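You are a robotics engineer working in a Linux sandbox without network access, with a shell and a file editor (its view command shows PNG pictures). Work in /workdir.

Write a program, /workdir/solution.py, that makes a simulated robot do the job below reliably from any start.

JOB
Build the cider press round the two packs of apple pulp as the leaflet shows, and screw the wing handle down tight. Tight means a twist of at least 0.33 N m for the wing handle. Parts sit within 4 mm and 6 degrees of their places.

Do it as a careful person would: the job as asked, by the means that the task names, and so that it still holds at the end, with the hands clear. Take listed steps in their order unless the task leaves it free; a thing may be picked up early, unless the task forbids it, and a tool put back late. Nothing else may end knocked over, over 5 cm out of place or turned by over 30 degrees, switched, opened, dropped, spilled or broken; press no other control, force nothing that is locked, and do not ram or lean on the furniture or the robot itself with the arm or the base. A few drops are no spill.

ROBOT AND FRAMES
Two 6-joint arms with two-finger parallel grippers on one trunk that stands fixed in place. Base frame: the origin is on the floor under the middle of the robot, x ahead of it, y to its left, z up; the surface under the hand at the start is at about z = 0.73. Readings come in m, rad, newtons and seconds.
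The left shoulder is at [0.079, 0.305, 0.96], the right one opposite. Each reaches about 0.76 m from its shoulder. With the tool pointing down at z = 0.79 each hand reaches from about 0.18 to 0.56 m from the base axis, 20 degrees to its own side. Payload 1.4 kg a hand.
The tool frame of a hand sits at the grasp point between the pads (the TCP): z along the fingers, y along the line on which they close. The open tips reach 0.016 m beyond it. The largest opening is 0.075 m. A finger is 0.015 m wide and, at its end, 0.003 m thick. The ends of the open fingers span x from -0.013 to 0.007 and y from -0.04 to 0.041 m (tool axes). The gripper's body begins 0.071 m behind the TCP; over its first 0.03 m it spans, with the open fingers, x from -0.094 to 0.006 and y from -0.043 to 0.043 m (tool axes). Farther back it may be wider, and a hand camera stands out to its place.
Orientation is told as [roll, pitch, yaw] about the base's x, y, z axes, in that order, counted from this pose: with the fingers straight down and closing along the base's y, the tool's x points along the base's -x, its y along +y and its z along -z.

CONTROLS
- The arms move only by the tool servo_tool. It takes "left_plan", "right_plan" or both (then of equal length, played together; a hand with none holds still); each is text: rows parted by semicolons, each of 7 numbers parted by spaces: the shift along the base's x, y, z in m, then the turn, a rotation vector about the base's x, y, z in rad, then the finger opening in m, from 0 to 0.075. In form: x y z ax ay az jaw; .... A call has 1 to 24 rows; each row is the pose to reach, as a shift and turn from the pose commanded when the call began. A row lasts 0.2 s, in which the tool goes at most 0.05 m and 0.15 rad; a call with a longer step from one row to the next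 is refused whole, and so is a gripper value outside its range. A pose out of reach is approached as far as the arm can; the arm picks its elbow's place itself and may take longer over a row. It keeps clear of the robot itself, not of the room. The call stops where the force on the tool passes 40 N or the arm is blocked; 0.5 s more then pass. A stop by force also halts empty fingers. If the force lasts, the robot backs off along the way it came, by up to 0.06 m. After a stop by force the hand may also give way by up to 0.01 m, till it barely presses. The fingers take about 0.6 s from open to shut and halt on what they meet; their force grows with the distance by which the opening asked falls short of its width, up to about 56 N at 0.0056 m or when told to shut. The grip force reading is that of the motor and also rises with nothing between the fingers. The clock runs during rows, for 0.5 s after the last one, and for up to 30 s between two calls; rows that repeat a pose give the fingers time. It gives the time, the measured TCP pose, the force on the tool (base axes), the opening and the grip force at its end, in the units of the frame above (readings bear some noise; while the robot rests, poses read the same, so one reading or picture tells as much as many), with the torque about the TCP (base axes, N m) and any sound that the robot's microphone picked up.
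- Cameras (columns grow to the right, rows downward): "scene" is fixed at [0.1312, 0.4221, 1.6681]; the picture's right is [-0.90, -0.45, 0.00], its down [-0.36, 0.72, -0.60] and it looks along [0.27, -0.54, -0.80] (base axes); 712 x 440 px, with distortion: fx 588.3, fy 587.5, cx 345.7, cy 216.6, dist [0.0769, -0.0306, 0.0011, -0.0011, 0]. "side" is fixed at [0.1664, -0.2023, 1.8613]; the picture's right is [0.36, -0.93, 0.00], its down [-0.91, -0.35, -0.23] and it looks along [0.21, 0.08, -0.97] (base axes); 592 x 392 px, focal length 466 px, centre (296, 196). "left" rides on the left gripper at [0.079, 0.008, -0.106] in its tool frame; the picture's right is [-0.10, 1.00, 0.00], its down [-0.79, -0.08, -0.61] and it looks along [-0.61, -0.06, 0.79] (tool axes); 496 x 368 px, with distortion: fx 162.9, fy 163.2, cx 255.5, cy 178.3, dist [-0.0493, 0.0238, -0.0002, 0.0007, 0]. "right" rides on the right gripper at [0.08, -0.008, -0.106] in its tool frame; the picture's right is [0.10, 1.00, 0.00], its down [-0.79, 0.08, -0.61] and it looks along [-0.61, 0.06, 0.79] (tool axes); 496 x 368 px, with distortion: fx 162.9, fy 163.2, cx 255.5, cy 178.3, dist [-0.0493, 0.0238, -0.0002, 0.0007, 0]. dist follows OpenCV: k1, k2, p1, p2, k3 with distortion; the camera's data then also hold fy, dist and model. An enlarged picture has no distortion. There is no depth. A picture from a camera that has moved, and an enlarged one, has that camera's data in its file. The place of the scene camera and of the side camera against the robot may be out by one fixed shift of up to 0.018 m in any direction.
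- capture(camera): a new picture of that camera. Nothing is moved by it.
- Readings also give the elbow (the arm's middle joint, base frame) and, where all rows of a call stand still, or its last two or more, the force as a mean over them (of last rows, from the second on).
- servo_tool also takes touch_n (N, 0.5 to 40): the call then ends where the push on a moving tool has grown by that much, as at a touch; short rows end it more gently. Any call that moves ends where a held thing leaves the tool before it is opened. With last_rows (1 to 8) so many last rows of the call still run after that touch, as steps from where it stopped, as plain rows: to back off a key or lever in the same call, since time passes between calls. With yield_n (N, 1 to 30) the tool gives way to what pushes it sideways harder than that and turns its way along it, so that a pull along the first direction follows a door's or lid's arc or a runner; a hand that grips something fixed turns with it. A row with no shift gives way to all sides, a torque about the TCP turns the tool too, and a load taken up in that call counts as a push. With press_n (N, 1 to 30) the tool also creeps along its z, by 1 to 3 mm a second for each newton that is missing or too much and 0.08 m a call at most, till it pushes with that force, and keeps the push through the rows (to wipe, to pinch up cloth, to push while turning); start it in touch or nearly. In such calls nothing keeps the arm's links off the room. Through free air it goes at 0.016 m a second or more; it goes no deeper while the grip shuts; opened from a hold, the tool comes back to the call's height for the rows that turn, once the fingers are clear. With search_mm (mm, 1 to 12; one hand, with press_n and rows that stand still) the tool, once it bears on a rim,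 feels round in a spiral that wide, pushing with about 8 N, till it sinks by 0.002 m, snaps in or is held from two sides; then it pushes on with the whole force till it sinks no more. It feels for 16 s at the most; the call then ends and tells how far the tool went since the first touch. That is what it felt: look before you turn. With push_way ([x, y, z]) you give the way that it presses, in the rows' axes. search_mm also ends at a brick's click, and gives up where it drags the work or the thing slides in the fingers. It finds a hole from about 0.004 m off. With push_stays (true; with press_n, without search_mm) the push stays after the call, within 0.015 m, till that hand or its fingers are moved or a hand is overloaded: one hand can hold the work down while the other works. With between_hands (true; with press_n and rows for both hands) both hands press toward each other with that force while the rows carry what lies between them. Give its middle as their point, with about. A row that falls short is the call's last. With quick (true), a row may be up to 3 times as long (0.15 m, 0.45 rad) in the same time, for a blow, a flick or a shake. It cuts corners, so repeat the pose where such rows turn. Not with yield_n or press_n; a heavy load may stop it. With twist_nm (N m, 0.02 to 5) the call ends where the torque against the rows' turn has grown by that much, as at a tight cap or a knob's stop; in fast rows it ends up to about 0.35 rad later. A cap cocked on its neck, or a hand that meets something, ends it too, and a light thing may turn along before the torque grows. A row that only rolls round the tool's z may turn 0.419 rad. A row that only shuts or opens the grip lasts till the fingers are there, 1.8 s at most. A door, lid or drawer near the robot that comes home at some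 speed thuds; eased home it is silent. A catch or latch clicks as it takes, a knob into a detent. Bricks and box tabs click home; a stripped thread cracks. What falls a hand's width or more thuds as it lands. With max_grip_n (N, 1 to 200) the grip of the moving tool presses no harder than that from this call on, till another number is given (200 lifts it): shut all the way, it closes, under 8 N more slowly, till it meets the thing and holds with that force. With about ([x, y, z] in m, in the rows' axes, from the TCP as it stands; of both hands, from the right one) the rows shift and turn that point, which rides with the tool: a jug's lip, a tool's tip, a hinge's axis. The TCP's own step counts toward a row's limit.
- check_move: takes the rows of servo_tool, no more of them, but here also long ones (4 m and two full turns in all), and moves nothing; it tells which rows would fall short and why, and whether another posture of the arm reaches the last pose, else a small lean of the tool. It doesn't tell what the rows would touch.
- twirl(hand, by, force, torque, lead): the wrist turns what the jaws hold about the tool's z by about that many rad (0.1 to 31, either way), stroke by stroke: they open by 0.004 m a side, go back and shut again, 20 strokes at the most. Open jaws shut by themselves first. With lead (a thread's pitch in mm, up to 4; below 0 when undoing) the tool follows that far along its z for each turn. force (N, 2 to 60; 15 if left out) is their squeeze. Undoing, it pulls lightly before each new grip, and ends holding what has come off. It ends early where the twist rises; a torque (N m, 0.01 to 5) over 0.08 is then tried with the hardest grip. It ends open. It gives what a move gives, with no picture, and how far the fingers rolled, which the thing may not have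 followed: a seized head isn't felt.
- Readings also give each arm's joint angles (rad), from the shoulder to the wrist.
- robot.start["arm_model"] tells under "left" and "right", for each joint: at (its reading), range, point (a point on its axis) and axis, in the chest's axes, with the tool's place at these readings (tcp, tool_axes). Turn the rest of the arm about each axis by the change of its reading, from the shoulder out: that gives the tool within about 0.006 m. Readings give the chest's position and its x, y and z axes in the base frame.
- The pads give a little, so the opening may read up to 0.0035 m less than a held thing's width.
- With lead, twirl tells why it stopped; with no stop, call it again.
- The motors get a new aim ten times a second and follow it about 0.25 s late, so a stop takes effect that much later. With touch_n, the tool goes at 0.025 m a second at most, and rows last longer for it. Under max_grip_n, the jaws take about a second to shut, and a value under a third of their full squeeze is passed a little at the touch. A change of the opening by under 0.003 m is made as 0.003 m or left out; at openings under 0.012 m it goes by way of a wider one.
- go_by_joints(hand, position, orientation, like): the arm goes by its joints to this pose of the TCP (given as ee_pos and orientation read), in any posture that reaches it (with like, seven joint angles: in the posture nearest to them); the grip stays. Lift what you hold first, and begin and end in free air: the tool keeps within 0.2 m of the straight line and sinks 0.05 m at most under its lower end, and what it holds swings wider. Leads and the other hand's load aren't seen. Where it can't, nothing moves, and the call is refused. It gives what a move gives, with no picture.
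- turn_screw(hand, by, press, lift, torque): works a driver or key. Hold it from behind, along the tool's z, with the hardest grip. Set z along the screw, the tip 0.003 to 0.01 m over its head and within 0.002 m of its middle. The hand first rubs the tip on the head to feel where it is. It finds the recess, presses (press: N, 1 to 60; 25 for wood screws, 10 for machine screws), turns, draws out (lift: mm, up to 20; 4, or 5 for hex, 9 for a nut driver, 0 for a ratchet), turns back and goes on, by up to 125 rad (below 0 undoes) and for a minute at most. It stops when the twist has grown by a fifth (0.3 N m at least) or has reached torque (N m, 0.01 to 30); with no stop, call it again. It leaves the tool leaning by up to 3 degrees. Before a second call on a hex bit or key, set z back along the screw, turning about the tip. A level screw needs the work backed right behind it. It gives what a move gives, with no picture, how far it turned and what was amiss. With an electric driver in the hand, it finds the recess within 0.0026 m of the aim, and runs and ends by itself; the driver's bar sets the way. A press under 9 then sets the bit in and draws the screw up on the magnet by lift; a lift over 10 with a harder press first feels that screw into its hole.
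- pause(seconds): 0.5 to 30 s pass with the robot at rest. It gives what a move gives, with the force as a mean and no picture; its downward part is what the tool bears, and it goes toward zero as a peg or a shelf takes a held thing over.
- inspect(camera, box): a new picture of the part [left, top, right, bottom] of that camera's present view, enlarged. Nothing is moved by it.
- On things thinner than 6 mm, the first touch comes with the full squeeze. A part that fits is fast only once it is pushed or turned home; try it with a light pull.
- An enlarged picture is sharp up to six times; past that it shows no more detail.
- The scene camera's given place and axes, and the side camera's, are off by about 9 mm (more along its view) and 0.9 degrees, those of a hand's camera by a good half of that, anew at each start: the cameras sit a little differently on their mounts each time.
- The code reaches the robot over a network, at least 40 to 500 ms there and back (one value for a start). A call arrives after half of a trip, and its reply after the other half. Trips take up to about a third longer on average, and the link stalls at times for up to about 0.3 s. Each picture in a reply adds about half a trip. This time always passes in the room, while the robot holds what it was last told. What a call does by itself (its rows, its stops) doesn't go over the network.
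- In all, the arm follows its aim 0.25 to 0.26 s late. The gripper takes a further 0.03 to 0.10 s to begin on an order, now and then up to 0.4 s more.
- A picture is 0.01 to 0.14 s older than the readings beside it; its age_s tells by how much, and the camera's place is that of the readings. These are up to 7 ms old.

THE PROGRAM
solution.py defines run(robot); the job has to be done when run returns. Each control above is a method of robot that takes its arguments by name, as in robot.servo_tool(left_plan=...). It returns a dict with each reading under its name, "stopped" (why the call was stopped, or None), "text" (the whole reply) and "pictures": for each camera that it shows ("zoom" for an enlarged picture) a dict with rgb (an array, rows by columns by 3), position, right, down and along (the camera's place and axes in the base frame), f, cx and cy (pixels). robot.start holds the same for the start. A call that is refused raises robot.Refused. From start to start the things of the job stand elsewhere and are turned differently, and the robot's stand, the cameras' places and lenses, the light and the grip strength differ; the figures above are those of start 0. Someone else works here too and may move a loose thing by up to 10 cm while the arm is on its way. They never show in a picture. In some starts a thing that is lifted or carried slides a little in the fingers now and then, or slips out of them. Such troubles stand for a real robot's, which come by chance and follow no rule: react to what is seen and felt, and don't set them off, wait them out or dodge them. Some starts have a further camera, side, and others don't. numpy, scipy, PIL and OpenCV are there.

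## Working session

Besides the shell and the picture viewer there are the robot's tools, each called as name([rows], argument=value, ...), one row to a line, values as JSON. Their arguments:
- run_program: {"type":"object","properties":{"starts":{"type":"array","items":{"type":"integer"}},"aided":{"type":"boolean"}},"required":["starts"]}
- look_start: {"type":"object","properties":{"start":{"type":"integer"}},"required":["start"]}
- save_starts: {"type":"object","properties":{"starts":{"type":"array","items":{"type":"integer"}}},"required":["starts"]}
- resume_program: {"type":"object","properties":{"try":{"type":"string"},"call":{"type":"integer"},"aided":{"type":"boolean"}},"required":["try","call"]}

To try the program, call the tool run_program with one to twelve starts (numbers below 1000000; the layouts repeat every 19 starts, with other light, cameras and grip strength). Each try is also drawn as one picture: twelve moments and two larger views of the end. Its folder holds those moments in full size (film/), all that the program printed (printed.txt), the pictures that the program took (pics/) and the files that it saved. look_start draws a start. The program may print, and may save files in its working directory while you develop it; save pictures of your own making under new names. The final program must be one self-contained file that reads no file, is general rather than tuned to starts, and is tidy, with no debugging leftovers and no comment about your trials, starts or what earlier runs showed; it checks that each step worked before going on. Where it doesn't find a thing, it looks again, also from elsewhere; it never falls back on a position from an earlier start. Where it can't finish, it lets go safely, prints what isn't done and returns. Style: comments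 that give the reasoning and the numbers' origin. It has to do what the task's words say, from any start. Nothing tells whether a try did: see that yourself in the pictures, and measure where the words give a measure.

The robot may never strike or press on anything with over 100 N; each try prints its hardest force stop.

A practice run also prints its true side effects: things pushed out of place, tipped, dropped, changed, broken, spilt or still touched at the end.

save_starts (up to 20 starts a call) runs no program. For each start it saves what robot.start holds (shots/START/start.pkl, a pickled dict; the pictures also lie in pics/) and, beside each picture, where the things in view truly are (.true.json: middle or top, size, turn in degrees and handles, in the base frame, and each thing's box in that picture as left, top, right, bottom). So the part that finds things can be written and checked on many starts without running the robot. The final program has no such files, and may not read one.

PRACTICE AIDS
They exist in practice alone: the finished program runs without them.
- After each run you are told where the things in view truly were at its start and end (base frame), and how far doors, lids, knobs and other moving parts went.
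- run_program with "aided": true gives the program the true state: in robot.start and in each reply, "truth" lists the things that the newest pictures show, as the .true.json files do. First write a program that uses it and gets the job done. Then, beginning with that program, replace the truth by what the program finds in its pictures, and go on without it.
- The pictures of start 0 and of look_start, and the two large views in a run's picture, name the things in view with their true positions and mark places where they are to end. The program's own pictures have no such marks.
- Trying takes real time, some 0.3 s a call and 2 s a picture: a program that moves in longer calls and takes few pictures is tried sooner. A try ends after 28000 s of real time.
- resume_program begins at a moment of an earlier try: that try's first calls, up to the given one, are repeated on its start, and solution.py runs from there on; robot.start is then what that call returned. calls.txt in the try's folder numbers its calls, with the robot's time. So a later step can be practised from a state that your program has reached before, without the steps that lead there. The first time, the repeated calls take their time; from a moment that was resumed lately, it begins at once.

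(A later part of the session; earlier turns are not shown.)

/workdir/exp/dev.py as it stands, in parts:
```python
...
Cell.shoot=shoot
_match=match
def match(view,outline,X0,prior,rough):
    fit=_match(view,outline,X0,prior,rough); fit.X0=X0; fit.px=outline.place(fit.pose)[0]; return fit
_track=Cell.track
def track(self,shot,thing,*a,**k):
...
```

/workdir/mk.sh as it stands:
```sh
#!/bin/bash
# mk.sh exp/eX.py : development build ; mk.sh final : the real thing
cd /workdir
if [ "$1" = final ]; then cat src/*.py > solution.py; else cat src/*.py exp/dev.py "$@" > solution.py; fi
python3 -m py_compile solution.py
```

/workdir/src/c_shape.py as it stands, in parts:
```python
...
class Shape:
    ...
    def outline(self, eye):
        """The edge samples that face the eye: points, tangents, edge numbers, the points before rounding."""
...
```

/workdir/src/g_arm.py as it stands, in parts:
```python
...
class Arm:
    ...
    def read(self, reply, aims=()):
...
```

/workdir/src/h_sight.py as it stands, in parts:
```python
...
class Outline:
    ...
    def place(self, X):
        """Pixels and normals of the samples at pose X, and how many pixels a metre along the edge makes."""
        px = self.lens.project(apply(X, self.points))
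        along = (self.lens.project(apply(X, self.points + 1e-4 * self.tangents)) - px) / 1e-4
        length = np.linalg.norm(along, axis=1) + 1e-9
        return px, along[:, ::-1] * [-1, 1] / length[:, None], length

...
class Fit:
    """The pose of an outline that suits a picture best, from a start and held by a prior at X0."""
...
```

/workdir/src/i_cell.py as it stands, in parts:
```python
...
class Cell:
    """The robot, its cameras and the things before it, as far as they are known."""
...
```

run_program(starts=[0,1,2,3,4,5,6,7,8,9])

```text
start 0: the program ran to its end; ended at 14 s after 12 calls; force stops 0; side effects: none; picture: runs/017_start0/film.png
truly, at the start (base frame, m): press pan middle [0.519, -0.228, 0.838], turned -84.0 degrees; oak stave middle [0.621, 0.115, 0.796], turned -93.0 degrees; oak stave middle [0.616, 0.026, 0.796], turned -93.0 degrees; oak stave middle [0.566, 0.118, 0.796], turned -93.0 degrees; oak stave middle [0.561, 0.028, 0.796], turned -93.0 degrees; oak stave middle [0.511, 0.121, 0.796], turned -93.0 degrees; oak stave middle [0.506, 0.031, 0.796], turned -93.0 degrees; oak stave middle [0.456, 0.124, 0.796], turned -93.0 degrees; oak stave middle [0.451, 0.034, 0.796], turned -93.0 degrees; pack of apple pulp middle [0.314, 0.134, 0.751], turned 141.0 degrees; half round plate middle [0.463, -0.452, 0.757], turned -90.0 degrees; pack of apple pulp middle [0.309, -0.078, 0.75], turned 132.0 degrees; half round plate middle [0.462, -0.564, 0.757], turned -90.0 degrees; basket hoop middle [0.576, -0.478, 0.759], turned -90.0 degrees; bridge block middle [0.593, -0.591, 0.751], turned -90.0 degrees; thrust collar middle [0.351, -0.62, 0.743], turned -43.0 degrees
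truly, at the end (base frame, m): press pan middle [0.519, -0.228, 0.838], turned -84.0 degrees; oak stave middle [0.621, 0.115, 0.796], turned -93.0 degrees; oak stave middle [0.616, 0.026, 0.796], turned -93.0 degrees; oak stave middle [0.566, 0.118, 0.796], turned -93.0 degrees; oak stave middle [0.561, 0.028, 0.796], turned -93.0 degrees; oak stave middle [0.511, 0.121, 0.796], turned -93.0 degrees; oak stave middle [0.506, 0.031, 0.796], turned -93.0 degrees; oak stave middle [0.456, 0.124, 0.796], turned -93.0 degrees; oak stave middle [0.451, 0.034, 0.796], turned -93.0 degrees; pack of apple pulp middle [0.314, 0.134, 0.751], turned 141.0 degrees; half round plate middle [0.463, -0.452, 0.757], turned -90.0 degrees; pack of apple pulp middle [0.309, -0.078, 0.75], turned 132.0 degrees; half round plate middle [0.462, -0.564, 0.757], turned -90.0 degrees; basket hoop middle [0.576, -0.478, 0.759], turned -90.0 degrees; bridge block middle [0.593, -0.591, 0.751], turned -90.0 degrees; thrust collar middle [0.351, -0.62, 0.743], turned -43.0 degrees
1, in main
    sc.set_out(); report(c,s)
    ~~~~~~~~~~^^
  File "solution.py", line 1733, in set_out
    while not self.find_pan():
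              ~~~~~~~~~~~~~^^
  File "solution.py", line 1714, in find_pan
    fits = [cell.track(shot, pan) for shot in shots]
            ~~~~~~~~~~^^^^^^^^^^^
  File "solution.py", line 1918, in track
    t=twist_of(inv(fit.X0)@fit.pose); log('  see',shot.n,shot.name,thing.name,'q%.2f n%.0f s%.0f'%(fit.quality,fit.stretches,fit.surprise),mm(t[:3]),dg(t[3:]),'' if fit.good else 'BAD')
                   ^^^^^^
AttributeError: 'Fit' object has no attribute 'X0'

start 1: the program ran to its end; ended at 10 s after 11 calls; force stops 0; side effects: none; picture: runs/017_start1/film.png
truly, at the start (base frame, m): press pan middle [0.422, -0.007, 0.838], turned -80.0 degrees; oak stave middle [0.565, 0.328, 0.796], turned -91.0 degrees; oak stave middle [0.564, 0.238, 0.796], turned -91.0 degrees; oak stave middle [0.51, 0.328, 0.796], turned -91.0 degrees; oak stave middle [0.509, 0.238, 0.796], turned -91.0 degrees; oak stave middle [0.455, 0.329, 0.796], turned -91.0 degrees; oak stave middle [0.454, 0.239, 0.796], turned -91.0 degrees; oak stave middle [0.4, 0.329, 0.796], turned -91.0 degrees; oak stave middle [0.399, 0.239, 0.796], turned -91.0 degrees; pack of apple pulp middle [0.327, 0.394, 0.786], turned 158.0 degrees; half round plate middle [0.398, -0.256, 0.757], turned -87.0 degrees; pack of apple pulp middle [0.324, 0.204, 0.786], turned 127.0 degrees; half round plate middle [0.405, -0.368, 0.757], turned -87.0 degrees; basket hoop middle [0.513, -0.275, 0.759], turned -87.0 degrees; bridge block middle [0.537, -0.387, 0.751], turned -87.0 degrees; thrust collar middle [0.297, -0.377, 0.745], turned -26.0 degrees
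truly, at the end (base frame, m): press pan middle [0.422, -0.007, 0.838], turned -80.0 degrees; oak stave middle [0.565, 0.328, 0.796], turned -91.0 degrees; oak stave middle [0.564, 0.238, 0.796], turned -91.0 degrees; oak stave middle [0.51, 0.328, 0.796], turned -91.0 degrees; oak stave middle [0.509, 0.238, 0.796], turned -91.0 degrees; oak stave middle [0.455, 0.329, 0.796], turned -91.0 degrees; oak stave middle [0.454, 0.239, 0.796], turned -91.0 degrees; oak stave middle [0.4, 0.329, 0.796], turned -91.0 degrees; oak stave middle [0.399, 0.239, 0.796], turned -91.0 degrees; pack of apple pulp middle [0.327, 0.394, 0.786], turned 158.0 degrees; half round plate middle [0.398, -0.256, 0.757], turned -87.0 degrees; pack of apple pulp middle [0.324, 0.204, 0.786], turned 127.0 degrees; half round plate middle [0.405, -0.368, 0.757], turned -87.0 degrees; basket hoop middle [0.513, -0.275, 0.759], turned -87.0 degrees; bridge block middle [0.537, -0.387, 0.751], turned -87.0 degrees; thrust collar middle [0.297, -0.377, 0.745], turned -26.0 degrees
1, in main
    sc.set_out(); report(c,s)
    ~~~~~~~~~~^^
  File "solution.py", line 1733, in set_out
    while not self.find_pan():
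              ~~~~~~~~~~~~~^^
  File "solution.py", line 1714, in find_pan
    fits = [cell.track(shot, pan) for shot in shots]
            ~~~~~~~~~~^^^^^^^^^^^
  File "solution.py", line 1918, in track
    t=twist_of(inv(fit.X0)@fit.pose); log('  see',shot.n,shot.name,thing.name,'q%.2f n%.0f s%.0f'%(fit.quality,fit.stretches,fit.surprise),mm(t[:3]),dg(t[3:]),'' if fit.good else 'BAD')
                   ^^^^^^
AttributeError: 'Fit' object has no attribute 'X0'

start 2: the program ran to its end; ended at 11 s after 13 calls; force stops 0; side effects: none; picture: runs/017_start2/film.png
truly, at the start (base frame, m): press pan middle [0.496, -0.132, 0.838], turned -95.0 degrees; oak stave middle [0.617, 0.254, 0.796], turned -86.0 degrees; oak stave middle [0.624, 0.164, 0.796], turned -86.0 degrees; oak stave middle [0.562, 0.25, 0.796], turned -86.0 degrees; oak stave middle [0.569, 0.16, 0.796], turned -86.0 degrees; oak stave middle [0.507, 0.245, 0.796], turned -86.0 degrees; oak stave middle [0.514, 0.156, 0.796], turned -86.0 degrees; oak stave middle [0.453, 0.241, 0.796], turned -86.0 degrees; oak stave middle [0.459, 0.152, 0.796], turned -86.0 degrees; pack of apple pulp middle [0.403, 0.276, 0.786], turned 105.0 degrees; half round plate middle [0.456, -0.339, 0.757], turned -93.0 degrees; pack of apple pulp middle [0.406, 0.107, 0.786], turned -60.0 degrees; half round plate middle [0.45, -0.451, 0.757], turned -93.0 degrees; basket hoop middle [0.568, -0.372, 0.759], turned -93.0 degrees; bridge block middle [0.579, -0.486, 0.751], turned -93.0 degrees; thrust collar middle [0.377, -0.466, 0.746], turned -93.0 degrees
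truly, at the end (base frame, m): press pan middle [0.496, -0.132, 0.838], turned -95.0 degrees; oak stave middle [0.617, 0.254, 0.796], turned -86.0 degrees; oak stave middle [0.624, 0.164, 0.796], turned -86.0 degrees; oak stave middle [0.562, 0.25, 0.796], turned -86.0 degrees; oak stave middle [0.569, 0.16, 0.796], turned -86.0 degrees; oak stave middle [0.507, 0.245, 0.796], turned -86.0 degrees; oak stave middle [0.514, 0.156, 0.796], turned -86.0 degrees; oak stave middle [0.453, 0.241, 0.796], turned -86.0 degrees; oak stave middle [0.459, 0.152, 0.796], turned -86.0 degrees; pack of apple pulp middle [0.403, 0.276, 0.786], turned 105.0 degrees; half round plate middle [0.456, -0.339, 0.757], turned -93.0 degrees; pack of apple pulp middle [0.406, 0.107, 0.786], turned -60.0 degrees; half round plate middle [0.45, -0.451, 0.757], turned -93.0 degrees; basket hoop middle [0.568, -0.372, 0.759], turned -93.0 degrees; bridge block middle [0.579, -0.486, 0.751], turned -93.0 degrees; thrust collar middle [0.377, -0.466, 0.746], turned -93.0 degrees
1, in main
    sc.set_out(); report(c,s)
    ~~~~~~~~~~^^
  File "solution.py", line 1733, in set_out
    while not self.find_pan():
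              ~~~~~~~~~~~~~^^
  File "solution.py", line 1714, in find_pan
    fits = [cell.track(shot, pan) for shot in shots]
            ~~~~~~~~~~^^^^^^^^^^^
  File "solution.py", line 1918, in track
    t=twist_of(inv(fit.X0)@fit.pose); log('  see',shot.n,shot.name,thing.name,'q%.2f n%.0f s%.0f'%(fit.quality,fit.stretches,fit.surprise),mm(t[:3]),dg(t[3:]),'' if fit.good else 'BAD')
                   ^^^^^^
AttributeError: 'Fit' object has no attribute 'X0'

start 3: the program ran to its end; ended at 14 s after 11 calls; force stops 0; side effects: none; picture: runs/017_start3/film.png
truly, at the start (base frame, m): press pan middle [0.466, 0.043, 0.838], turned -83.0 degrees; oak stave middle [0.563, 0.388, 0.796], turned -91.0 degrees; oak stave middle [0.561, 0.298, 0.796], turned -91.0 degrees; oak stave middle [0.508, 0.389, 0.796], turned -91.0 degrees; oak stave middle [0.506, 0.299, 0.796], turned -91.0 degrees; oak stave middle [0.453, 0.39, 0.796], turned -91.0 degrees; oak stave middle [0.451, 0.3, 0.796], turned -91.0 degrees; oak stave middle [0.398, 0.391, 0.796], turned -91.0 degrees; oak stave middle [0.396, 0.301, 0.796], turned -91.0 degrees; pack of apple pulp middle [0.331, 0.447, 0.786], turned -71.0 degrees; half round plate middle [0.404, -0.194, 0.757], turned -90.0 degrees; pack of apple pulp middle [0.308, 0.303, 0.786], turned 163.0 degrees; half round plate middle [0.408, -0.366, 0.757], turned -114.0 degrees; basket hoop middle [0.536, -0.205, 0.759], turned 2.0 degrees; bridge block middle [0.535, -0.333, 0.751], turned -90.0 degrees; thrust collar middle [0.288, -0.327, 0.743], turned 80.0 degrees
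truly, at the end (base frame, m): press pan middle [0.466, 0.043, 0.838], turned -83.0 degrees; oak stave middle [0.563, 0.388, 0.796], turned -91.0 degrees; oak stave middle [0.561, 0.298, 0.796], turned -91.0 degrees; oak stave middle [0.508, 0.389, 0.796], turned -91.0 degrees; oak stave middle [0.506, 0.299, 0.796], turned -91.0 degrees; oak stave middle [0.453, 0.39, 0.796], turned -91.0 degrees; oak stave middle [0.451, 0.3, 0.796], turned -91.0 degrees; oak stave middle [0.398, 0.391, 0.796], turned -91.0 degrees; oak stave middle [0.396, 0.301, 0.796], turned -91.0 degrees; pack of apple pulp middle [0.331, 0.447, 0.786], turned -71.0 degrees; half round plate middle [0.404, -0.194, 0.757], turned -90.0 degrees; pack of apple pulp middle [0.308, 0.303, 0.786], turned 163.0 degrees; half round plate middle [0.408, -0.366, 0.757], turned -114.0 degrees; basket hoop middle [0.536, -0.205, 0.759], turned 2.0 degrees; bridge block middle [0.535, -0.333, 0.751], turned -90.0 degrees; thrust collar middle [0.288, -0.327, 0.743], turned 80.0 degrees
1, in main
    sc.set_out(); report(c,s)
    ~~~~~~~~~~^^
  File "solution.py", line 1733, in set_out
    while not self.find_pan():
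              ~~~~~~~~~~~~~^^
  File "solution.py", line 1714, in find_pan
    fits = [cell.track(shot, pan) for shot in shots]
            ~~~~~~~~~~^^^^^^^^^^^
  File "solution.py", line 1918, in track
    t=twist_of(inv(fit.X0)@fit.pose); log('  see',shot.n,shot.name,thing.name,'q%.2f n%.0f s%.0f'%(fit.quality,fit.stretches,fit.surprise),mm(t[:3]),dg(t[3:]),'' if fit.good else 'BAD')
                   ^^^^^^
AttributeError: 'Fit' object has no attribute 'X0'

start 4: the program ran to its end; ended at 9 s after 12 calls; force stops 0; side effects: none; picture: runs/017_start4/film.png
truly, at the start (base frame, m): press pan middle [0.524, 0.025, 0.838], turned -83.0 degrees; oak stave middle [0.621, 0.383, 0.796], turned -87.0 degrees; oak stave middle [0.625, 0.293, 0.796], turned -87.0 degrees; oak stave middle [0.566, 0.381, 0.796], turned -87.0 degrees; oak stave middle [0.57, 0.291, 0.796], turned -87.0 degrees; oak stave middle [0.511, 0.378, 0.796], turned -87.0 degrees; oak stave middle [0.515, 0.288, 0.796], turned -87.0 degrees; oak stave middle [0.456, 0.376, 0.796], turned -87.0 degrees; oak stave middle [0.46, 0.286, 0.796], turned -87.0 degrees; pack of apple pulp middle [0.38, 0.398, 0.786], turned -140.0 degrees; half round plate middle [0.45, -0.197, 0.757], turned -90.0 degrees; pack of apple pulp middle [0.297, 0.293, 0.75], turned -117.0 degrees; half round plate middle [0.449, -0.309, 0.757], turned -90.0 degrees; basket hoop middle [0.563, -0.223, 0.759], turned -90.0 degrees; bridge block middle [0.58, -0.336, 0.751], turned -90.0 degrees; thrust collar middle [0.34, -0.343, 0.745], turned -164.0 degrees
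truly, at the end (base frame, m): press pan middle [0.524, 0.025, 0.838], turned -83.0 degrees; oak stave middle [0.621, 0.383, 0.796], turned -87.0 degrees; oak stave middle [0.625, 0.293, 0.796], turned -87.0 degrees; oak stave middle [0.566, 0.381, 0.796], turned -87.0 degrees; oak stave middle [0.57, 0.291, 0.796], turned -87.0 degrees; oak stave middle [0.511, 0.378, 0.796], turned -87.0 degrees; oak stave middle [0.515, 0.288, 0.796], turned -87.0 degrees; oak stave middle [0.456, 0.376, 0.796], turned -87.0 degrees; oak stave middle [0.46, 0.286, 0.796], turned -87.0 degrees; pack of apple pulp middle [0.38, 0.398, 0.786], turned -140.0 degrees; half round plate middle [0.45, -0.197, 0.757], turned -90.0 degrees; pack of apple pulp middle [0.297, 0.293, 0.75], turned -117.0 degrees; half round plate middle [0.449, -0.309, 0.757], turned -90.0 degrees; basket hoop middle [0.563, -0.223, 0.759], turned -90.0 degrees; bridge block middle [0.58, -0.336, 0.751], turned -90.0 degrees; thrust collar middle [0.34, -0.343, 0.745], turned -164.0 degrees
1, in main
    sc.set_out(); report(c,s)
    ~~~~~~~~~~^^
  File "solution.py", line 1733, in set_out
    while not self.find_pan():
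              ~~~~~~~~~~~~~^^
  File "solution.py", line 1714, in find_pan
    fits = [cell.track(shot, pan) for shot in shots]
            ~~~~~~~~~~^^^^^^^^^^^
  File "solution.py", line 1918, in track
    t=twist_of(inv(fit.X0)@fit.pose); log('  see',shot.n,shot.name,thing.name,'q%.2f n%.0f s%.0f'%(fit.quality,fit.stretches,fit.surprise),mm(t[:3]),dg(t[3:]),'' if fit.good else 'BAD')
                   ^^^^^^
AttributeError: 'Fit' object has no attribute 'X0'

start 5: the program ran to its end; ended at 7 s after 10 calls; force stops 0; side effects: none; picture: runs/017_start5/film.png
truly, at the start (base frame, m): press pan middle [0.461, -0.006, 0.838], turned -102.0 degrees; oak stave middle [0.617, 0.333, 0.796], turned -95.0 degrees; oak stave middle [0.609, 0.243, 0.796], turned -95.0 degrees; oak stave middle [0.562, 0.338, 0.796], turned -95.0 degrees; oak stave middle [0.555, 0.248, 0.796], turned -95.0 degrees; oak stave middle [0.507, 0.342, 0.796], turned -95.0 degrees; oak stave middle [0.5, 0.252, 0.796], turned -95.0 degrees; oak stave middle [0.452, 0.347, 0.796], turned -95.0 degrees; oak stave middle [0.445, 0.257, 0.796], turned -95.0 degrees; pack of apple pulp middle [0.386, 0.372, 0.786], turned -4.0 degrees; half round plate middle [0.442, -0.241, 0.757], turned -90.0 degrees; pack of apple pulp middle [0.363, 0.231, 0.786], turned 140.0 degrees; half round plate middle [0.442, -0.353, 0.757], turned -90.0 degrees; basket hoop middle [0.556, -0.267, 0.759], turned -90.0 degrees; bridge block middle [0.573, -0.38, 0.751], turned -90.0 degrees; thrust collar middle [0.371, -0.371, 0.746], turned -90.0 degrees
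truly, at the end (base frame, m): press pan middle [0.461, -0.006, 0.838], turned -102.0 degrees; oak stave middle [0.617, 0.333, 0.796], turned -95.0 degrees; oak stave middle [0.609, 0.243, 0.796], turned -95.0 degrees; oak stave middle [0.562, 0.338, 0.796], turned -95.0 degrees; oak stave middle [0.555, 0.248, 0.796], turned -95.0 degrees; oak stave middle [0.507, 0.342, 0.796], turned -95.0 degrees; oak stave middle [0.5, 0.252, 0.796], turned -95.0 degrees; oak stave middle [0.452, 0.347, 0.796], turned -95.0 degrees; oak stave middle [0.445, 0.257, 0.796], turned -95.0 degrees; pack of apple pulp middle [0.386, 0.372, 0.786], turned -4.0 degrees; half round plate middle [0.442, -0.241, 0.757], turned -90.0 degrees; pack of apple pulp middle [0.363, 0.231, 0.786], turned 140.0 degrees; half round plate middle [0.442, -0.353, 0.757], turned -90.0 degrees; basket hoop middle [0.556, -0.267, 0.759], turned -90.0 degrees; bridge block middle [0.573, -0.38, 0.751], turned -90.0 degrees; thrust collar middle [0.371, -0.371, 0.746], turned -90.0 degrees
1, in main
    sc.set_out(); report(c,s)
    ~~~~~~~~~~^^
  File "solution.py", line 1733, in set_out
    while not self.find_pan():
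              ~~~~~~~~~~~~~^^
  File "solution.py", line 1714, in find_pan
    fits = [cell.track(shot, pan) for shot in shots]
            ~~~~~~~~~~^^^^^^^^^^^
  File "solution.py", line 1918, in track
    t=twist_of(inv(fit.X0)@fit.pose); log('  see',shot.n,shot.name,thing.name,'q%.2f n%.0f s%.0f'%(fit.quality,fit.stretches,fit.surprise),mm(t[:3]),dg(t[3:]),'' if fit.good else 'BAD')
                   ^^^^^^
AttributeError: 'Fit' object has no attribute 'X0'

start 6: the program ran to its end; ended at 9 s after 11 calls; force stops 0; side effects: none; picture: runs/017_start6/film.png
truly, at the start (base frame, m): press pan middle [0.535, 0.204, 0.838], turned -91.0 degrees; oak stave middle [0.612, 0.536, 0.796], turned -88.0 degrees; oak stave middle [0.615, 0.446, 0.796], turned -88.0 degrees; oak stave middle [0.557, 0.534, 0.796], turned -88.0 degrees; oak stave middle [0.56, 0.444, 0.796], turned -88.0 degrees; oak stave middle [0.502, 0.532, 0.796], turned -88.0 degrees; oak stave middle [0.505, 0.442, 0.796], turned -88.0 degrees; oak stave middle [0.447, 0.53, 0.796], turned -88.0 degrees; oak stave middle [0.45, 0.44, 0.796], turned -88.0 degrees; pack of apple pulp middle [0.385, 0.539, 0.786], turned -88.0 degrees; half round plate middle [0.449, -0.051, 0.757], turned -90.0 degrees; pack of apple pulp middle [0.369, 0.384, 0.786], turned -123.0 degrees; half round plate middle [0.449, -0.163, 0.757], turned -90.0 degrees; basket hoop middle [0.563, -0.077, 0.759], turned -90.0 degrees; bridge block middle [0.58, -0.19, 0.751], turned -90.0 degrees; thrust collar middle [0.353, -0.116, 0.746], turned -153.0 degrees
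truly, at the end (base frame, m): press pan middle [0.535, 0.204, 0.838], turned -91.0 degrees; oak stave middle [0.612, 0.536, 0.796], turned -88.0 degrees; oak stave middle [0.615, 0.446, 0.796], turned -88.0 degrees; oak stave middle [0.557, 0.534, 0.796], turned -88.0 degrees; oak stave middle [0.56, 0.444, 0.796], turned -88.0 degrees; oak stave middle [0.502, 0.532, 0.796], turned -88.0 degrees; oak stave middle [0.505, 0.442, 0.796], turned -88.0 degrees; oak stave middle [0.447, 0.53, 0.796], turned -88.0 degrees; oak stave middle [0.45, 0.44, 0.796], turned -88.0 degrees; pack of apple pulp middle [0.385, 0.539, 0.786], turned -88.0 degrees; half round plate middle [0.449, -0.051, 0.757], turned -90.0 degrees; pack of apple pulp middle [0.369, 0.384, 0.786], turned -123.0 degrees; half round plate middle [0.449, -0.163, 0.757], turned -90.0 degrees; basket hoop middle [0.563, -0.077, 0.759], turned -90.0 degrees; bridge block middle [0.58, -0.19, 0.751], turned -90.0 degrees; thrust collar middle [0.353, -0.116, 0.746], turned -153.0 degrees
1, in main
    sc.set_out(); report(c,s)
    ~~~~~~~~~~^^
  File "solution.py", line 1733, in set_out
    while not self.find_pan():
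              ~~~~~~~~~~~~~^^
  File "solution.py", line 1714, in find_pan
    fits = [cell.track(shot, pan) for shot in shots]
            ~~~~~~~~~~^^^^^^^^^^^
  File "solution.py", line 1918, in track
    t=twist_of(inv(fit.X0)@fit.pose); log('  see',shot.n,shot.name,thing.name,'q%.2f n%.0f s%.0f'%(fit.quality,fit.stretches,fit.surprise),mm(t[:3]),dg(t[3:]),'' if fit.good else 'BAD')
                   ^^^^^^
AttributeError: 'Fit' object has no attribute 'X0'

start 7: the program ran to its end; ended at 9 s after 11 calls; force stops 0; side effects: none; picture: runs/017_start7/film.png
truly, at the start (base frame, m): press pan middle [0.461, 0.147, 0.838], turned -83.0 degrees; oak stave middle [0.577, 0.465, 0.796], turned -93.0 degrees; oak stave middle [0.572, 0.375, 0.796], turned -93.0 degrees; oak stave middle [0.522, 0.468, 0.796], turned -93.0 degrees; oak stave middle [0.517, 0.378, 0.796], turned -93.0 degrees; oak stave middle [0.467, 0.471, 0.796], turned -93.0 degrees; oak stave middle [0.462, 0.381, 0.796], turned -93.0 degrees; oak stave middle [0.412, 0.473, 0.796], turned -93.0 degrees; oak stave middle [0.407, 0.384, 0.796], turned -93.0 degrees; pack of apple pulp middle [0.352, 0.488, 0.786], turned -93.0 degrees; half round plate middle [0.406, -0.072, 0.757], turned -85.0 degrees; pack of apple pulp middle [0.269, 0.338, 0.751], turned 152.0 degrees; half round plate middle [0.416, -0.183, 0.757], turned -85.0 degrees; basket hoop middle [0.522, -0.087, 0.759], turned -85.0 degrees; bridge block middle [0.549, -0.198, 0.751], turned -85.0 degrees; thrust collar middle [0.349, -0.184, 0.746], turned -47.0 degrees
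truly, at the end (base frame, m): press pan middle [0.461, 0.147, 0.838], turned -83.0 degrees; oak stave middle [0.577, 0.465, 0.796], turned -93.0 degrees; oak stave middle [0.572, 0.375, 0.796], turned -93.0 degrees; oak stave middle [0.522, 0.468, 0.796], turned -93.0 degrees; oak stave middle [0.517, 0.378, 0.796], turned -93.0 degrees; oak stave middle [0.467, 0.471, 0.796], turned -93.0 degrees; oak stave middle [0.462, 0.381, 0.796], turned -93.0 degrees; oak stave middle [0.412, 0.473, 0.796], turned -93.0 degrees; oak stave middle [0.407, 0.384, 0.796], turned -93.0 degrees; pack of apple pulp middle [0.352, 0.488, 0.786], turned -93.0 degrees; half round plate middle [0.406, -0.072, 0.757], turned -85.0 degrees; pack of apple pulp middle [0.269, 0.338, 0.751], turned 152.0 degrees; half round plate middle [0.416, -0.183, 0.757], turned -85.0 degrees; basket hoop middle [0.522, -0.087, 0.759], turned -85.0 degrees; bridge block middle [0.549, -0.198, 0.751], turned -85.0 degrees; thrust collar middle [0.349, -0.184, 0.746], turned -47.0 degrees
1, in main
    sc.set_out(); report(c,s)
    ~~~~~~~~~~^^
  File "solution.py", line 1733, in set_out
    while not self.find_pan():
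              ~~~~~~~~~~~~~^^
  File "solution.py", line 1714, in find_pan
    fits = [cell.track(shot, pan) for shot in shots]
            ~~~~~~~~~~^^^^^^^^^^^
  File "solution.py", line 1918, in track
    t=twist_of(inv(fit.X0)@fit.pose); log('  see',shot.n,shot.name,thing.name,'q%.2f n%.0f s%.0f'%(fit.quality,fit.stretches,fit.surprise),mm(t[:3]),dg(t[3:]),'' if fit.good else 'BAD')
                   ^^^^^^
AttributeError: 'Fit' object has no attribute 'X0'

start 8: the program ran to its end; ended at 18 s after 13 calls; force stops 0; side effects: none; picture: runs/017_start8/film.png
truly, at the start (base frame, m): press pan middle [0.503, -0.207, 0.838], turned -82.0 degrees; oak stave middle [0.613, 0.119, 0.796], turned -91.0 degrees; oak stave middle [0.611, 0.029, 0.796], turned -91.0 degrees; oak stave middle [0.558, 0.12, 0.796], turned -91.0 degrees; oak stave middle [0.556, 0.03, 0.796], turned -91.0 degrees; oak stave middle [0.503, 0.121, 0.796], turned -91.0 degrees; oak stave middle [0.501, 0.031, 0.796], turned -91.0 degrees; oak stave middle [0.448, 0.122, 0.796], turned -91.0 degrees; oak stave middle [0.446, 0.032, 0.796], turned -91.0 degrees; pack of apple pulp middle [0.377, 0.069, 0.786], turned 108.0 degrees; half round plate middle [0.441, -0.436, 0.757], turned -81.0 degrees; pack of apple pulp middle [0.385, -0.037, 0.786], turned -173.0 degrees; half round plate middle [0.459, -0.546, 0.757], turned -81.0 degrees; basket hoop middle [0.558, -0.444, 0.759], turned -81.0 degrees; bridge block middle [0.592, -0.552, 0.751], turned -81.0 degrees; thrust collar middle [0.385, -0.602, 0.746], turned 65.0 degrees
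truly, at the end (base frame, m): press pan middle [0.503, -0.207, 0.838], turned -82.0 degrees; oak stave middle [0.613, 0.119, 0.796], turned -91.0 degrees; oak stave middle [0.611, 0.029, 0.796], turned -91.0 degrees; oak stave middle [0.558, 0.12, 0.796], turned -91.0 degrees; oak stave middle [0.556, 0.03, 0.796], turned -91.0 degrees; oak stave middle [0.503, 0.121, 0.796], turned -91.0 degrees; oak stave middle [0.501, 0.031, 0.796], turned -91.0 degrees; oak stave middle [0.448, 0.122, 0.796], turned -91.0 degrees; oak stave middle [0.446, 0.032, 0.796], turned -91.0 degrees; pack of apple pulp middle [0.377, 0.069, 0.786], turned 108.0 degrees; half round plate middle [0.441, -0.436, 0.757], turned -81.0 degrees; pack of apple pulp middle [0.385, -0.037, 0.786], turned -173.0 degrees; half round plate middle [0.459, -0.546, 0.757], turned -81.0 degrees; basket hoop middle [0.558, -0.444, 0.759], turned -81.0 degrees; bridge block middle [0.592, -0.552, 0.751], turned -81.0 degrees; thrust collar middle [0.385, -0.602, 0.746], turned 65.0 degrees
1, in main
    sc.set_out(); report(c,s)
    ~~~~~~~~~~^^
  File "solution.py", line 1733, in set_out
    while not self.find_pan():
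              ~~~~~~~~~~~~~^^
  File "solution.py", line 1714, in find_pan
    fits = [cell.track(shot, pan) for shot in shots]
            ~~~~~~~~~~^^^^^^^^^^^
  File "solution.py", line 1918, in track
    t=twist_of(inv(fit.X0)@fit.pose); log('  see',shot.n,shot.name,thing.name,'q%.2f n%.0f s%.0f'%(fit.quality,fit.stretches,fit.surprise),mm(t[:3]),dg(t[3:]),'' if fit.good else 'BAD')
                   ^^^^^^
AttributeError: 'Fit' object has no attribute 'X0'

start 9: the program ran to its end; ended at 9 s after 11 calls; force stops 0; side effects: none; picture: runs/017_start9/film.png
truly, at the start (base frame, m): press pan middle [0.506, 0.109, 0.838], turned -93.0 degrees; oak stave middle [0.614, 0.438, 0.796], turned -87.0 degrees; oak stave middle [0.618, 0.348, 0.796], turned -87.0 degrees; oak stave middle [0.559, 0.435, 0.796], turned -87.0 degrees; oak stave middle [0.563, 0.345, 0.796], turned -87.0 degrees; oak stave middle [0.504, 0.433, 0.796], turned -87.0 degrees; oak stave middle [0.508, 0.343, 0.796], turned -87.0 degrees; oak stave middle [0.449, 0.43, 0.796], turned -87.0 degrees; oak stave middle [0.453, 0.34, 0.796], turned -87.0 degrees; pack of apple pulp middle [0.351, 0.485, 0.786], turned -126.0 degrees; half round plate middle [0.451, -0.128, 0.757], turned -89.0 degrees; pack of apple pulp middle [0.393, 0.326, 0.786], turned -87.0 degrees; half round plate middle [0.413, -0.287, 0.757], turned -97.0 degrees; basket hoop middle [0.565, -0.152, 0.759], turned -89.0 degrees; bridge block middle [0.584, -0.265, 0.751], turned -89.0 degrees; thrust collar middle [0.339, -0.273, 0.743], turned -9.0 degrees
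truly, at the end (base frame, m): press pan middle [0.506, 0.109, 0.838], turned -93.0 degrees; oak stave middle [0.614, 0.438, 0.796], turned -87.0 degrees; oak stave middle [0.618, 0.348, 0.796], turned -87.0 degrees; oak stave middle [0.559, 0.435, 0.796], turned -87.0 degrees; oak stave middle [0.563, 0.345, 0.796], turned -87.0 degrees; oak stave middle [0.504, 0.433, 0.796], turned -87.0 degrees; oak stave middle [0.508, 0.343, 0.796], turned -87.0 degrees; oak stave middle [0.449, 0.43, 0.796], turned -87.0 degrees; oak stave middle [0.453, 0.34, 0.796], turned -87.0 degrees; pack of apple pulp middle [0.351, 0.485, 0.786], turned -126.0 degrees; half round plate middle [0.451, -0.128, 0.757], turned -89.0 degrees; pack of apple pulp middle [0.393, 0.326, 0.786], turned -87.0 degrees; half round plate middle [0.413, -0.287, 0.757], turned -97.0 degrees; basket hoop middle [0.565, -0.152, 0.759], turned -89.0 degrees; bridge block middle [0.584, -0.265, 0.751], turned -89.0 degrees; thrust collar middle [0.339, -0.273, 0.743], turned -9.0 degrees
1, in main
    sc.set_out(); report(c,s)
    ~~~~~~~~~~^^
  File "solution.py", line 1733, in set_out
    while not self.find_pan():
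              ~~~~~~~~~~~~~^^
  File "solution.py", line 1714, in find_pan
    fits = [cell.track(shot, pan) for shot in shots]
            ~~~~~~~~~~^^^^^^^^^^^
  File "solution.py", line 1918, in track
    t=twist_of(inv(fit.X0)@fit.pose); log('  see',shot.n,shot.name,thing.name,'q%.2f n%.0f s%.0f'%(fit.quality,fit.stretches,fit.surprise),mm(t[:3]),dg(t[3:]),'' if fit.good else 'BAD')
                   ^^^^^^
AttributeError: 'Fit' object has no attribute 'X0'
```

```bash
cd /workdir && python3 - <<'E'
p='exp/dev.py'; s=open(p).read()
old=s[s.index("_match=match"):s.index("_track=Cell.track")]
s=s.replace(old,'''_fit=Fit.__init__
def _fit_init(self,view,outline,X0,*a):
    _fit(self,view,outline,X0,*a); self.X0=X0; self.px=outline.place(self.pose)[0]
Fit.__init__=_fit_init
''')
open(p,'w').write(s)
E
./mk.sh exp/e6.py; rm -rf runs/017_*
```

```text
(no output)
```

run_program(starts=[3])

```text
start 3: the program ran to its end; ended at 168 s after 69 calls; force stops 0; side effects: none; picture: runs/018_start3/film.png
truly, at the start (base frame, m): press pan middle [0.466, 0.043, 0.838], turned -83.0 degrees; oak stave middle [0.563, 0.388, 0.796], turned -91.0 degrees; oak stave middle [0.561, 0.298, 0.796], turned -91.0 degrees; oak stave middle [0.508, 0.389, 0.796], turned -91.0 degrees; oak stave middle [0.506, 0.299, 0.796], turned -91.0 degrees; oak stave middle [0.453, 0.39, 0.796], turned -91.0 degrees; oak stave middle [0.451, 0.3, 0.796], turned -91.0 degrees; oak stave middle [0.398, 0.391, 0.796], turned -91.0 degrees; oak stave middle [0.396, 0.301, 0.796], turned -91.0 degrees; pack of apple pulp middle [0.331, 0.447, 0.786], turned -71.0 degrees; half round plate middle [0.404, -0.194, 0.757], turned -90.0 degrees; pack of apple pulp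 middle [0.308, 0.303, 0.786], turned 163.0 degrees; half round plate middle [0.408, -0.366, 0.757], turned -114.0 degrees; basket hoop middle [0.536, -0.205, 0.759], turned 2.0 degrees; bridge block middle [0.535, -0.333, 0.751], turned -90.0 degrees; thrust collar middle [0.288, -0.327, 0.743], turned 80.0 degrees
truly, at the end (base frame, m): press pan middle [0.466, 0.043, 0.838], turned -83.0 degrees; oak stave middle [0.563, 0.388, 0.796], turned -91.0 degrees; oak stave middle [0.561, 0.298, 0.796], turned -91.0 degrees; oak stave middle [0.508, 0.389, 0.796], turned -91.0 degrees; oak stave middle [0.506, 0.299, 0.796], turned -91.0 degrees; oak stave middle [0.453, 0.39, 0.796], turned -91.0 degrees; oak stave middle [0.451, 0.3, 0.796], turned -91.0 degrees; oak stave middle [0.398, 0.391, 0.796], turned -91.0 degrees; oak stave middle [0.396, 0.301, 0.796], turned -91.0 degrees; pack of apple pulp middle [0.331, 0.447, 0.786], turned -71.0 degrees; half round plate middle [0.404, -0.194, 0.757], turned -90.0 degrees; pack of apple pulp middle [0.308, 0.303, 0.786], turned 163.0 degrees; half round plate middle [0.408, -0.366, 0.757], turned -114.0 degrees; basket hoop middle [0.536, -0.205, 0.759], turned 2.0 degrees; bridge block middle [0.535, -0.333, 0.751], turned -90.0 degrees; thrust collar middle [0.288, -0.327, 0.743], turned 80.0 degrees
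pan off [ 2.2 -2.8  0.4] 69 calls wing [ 0.31 -0.26  0.75] t2
```

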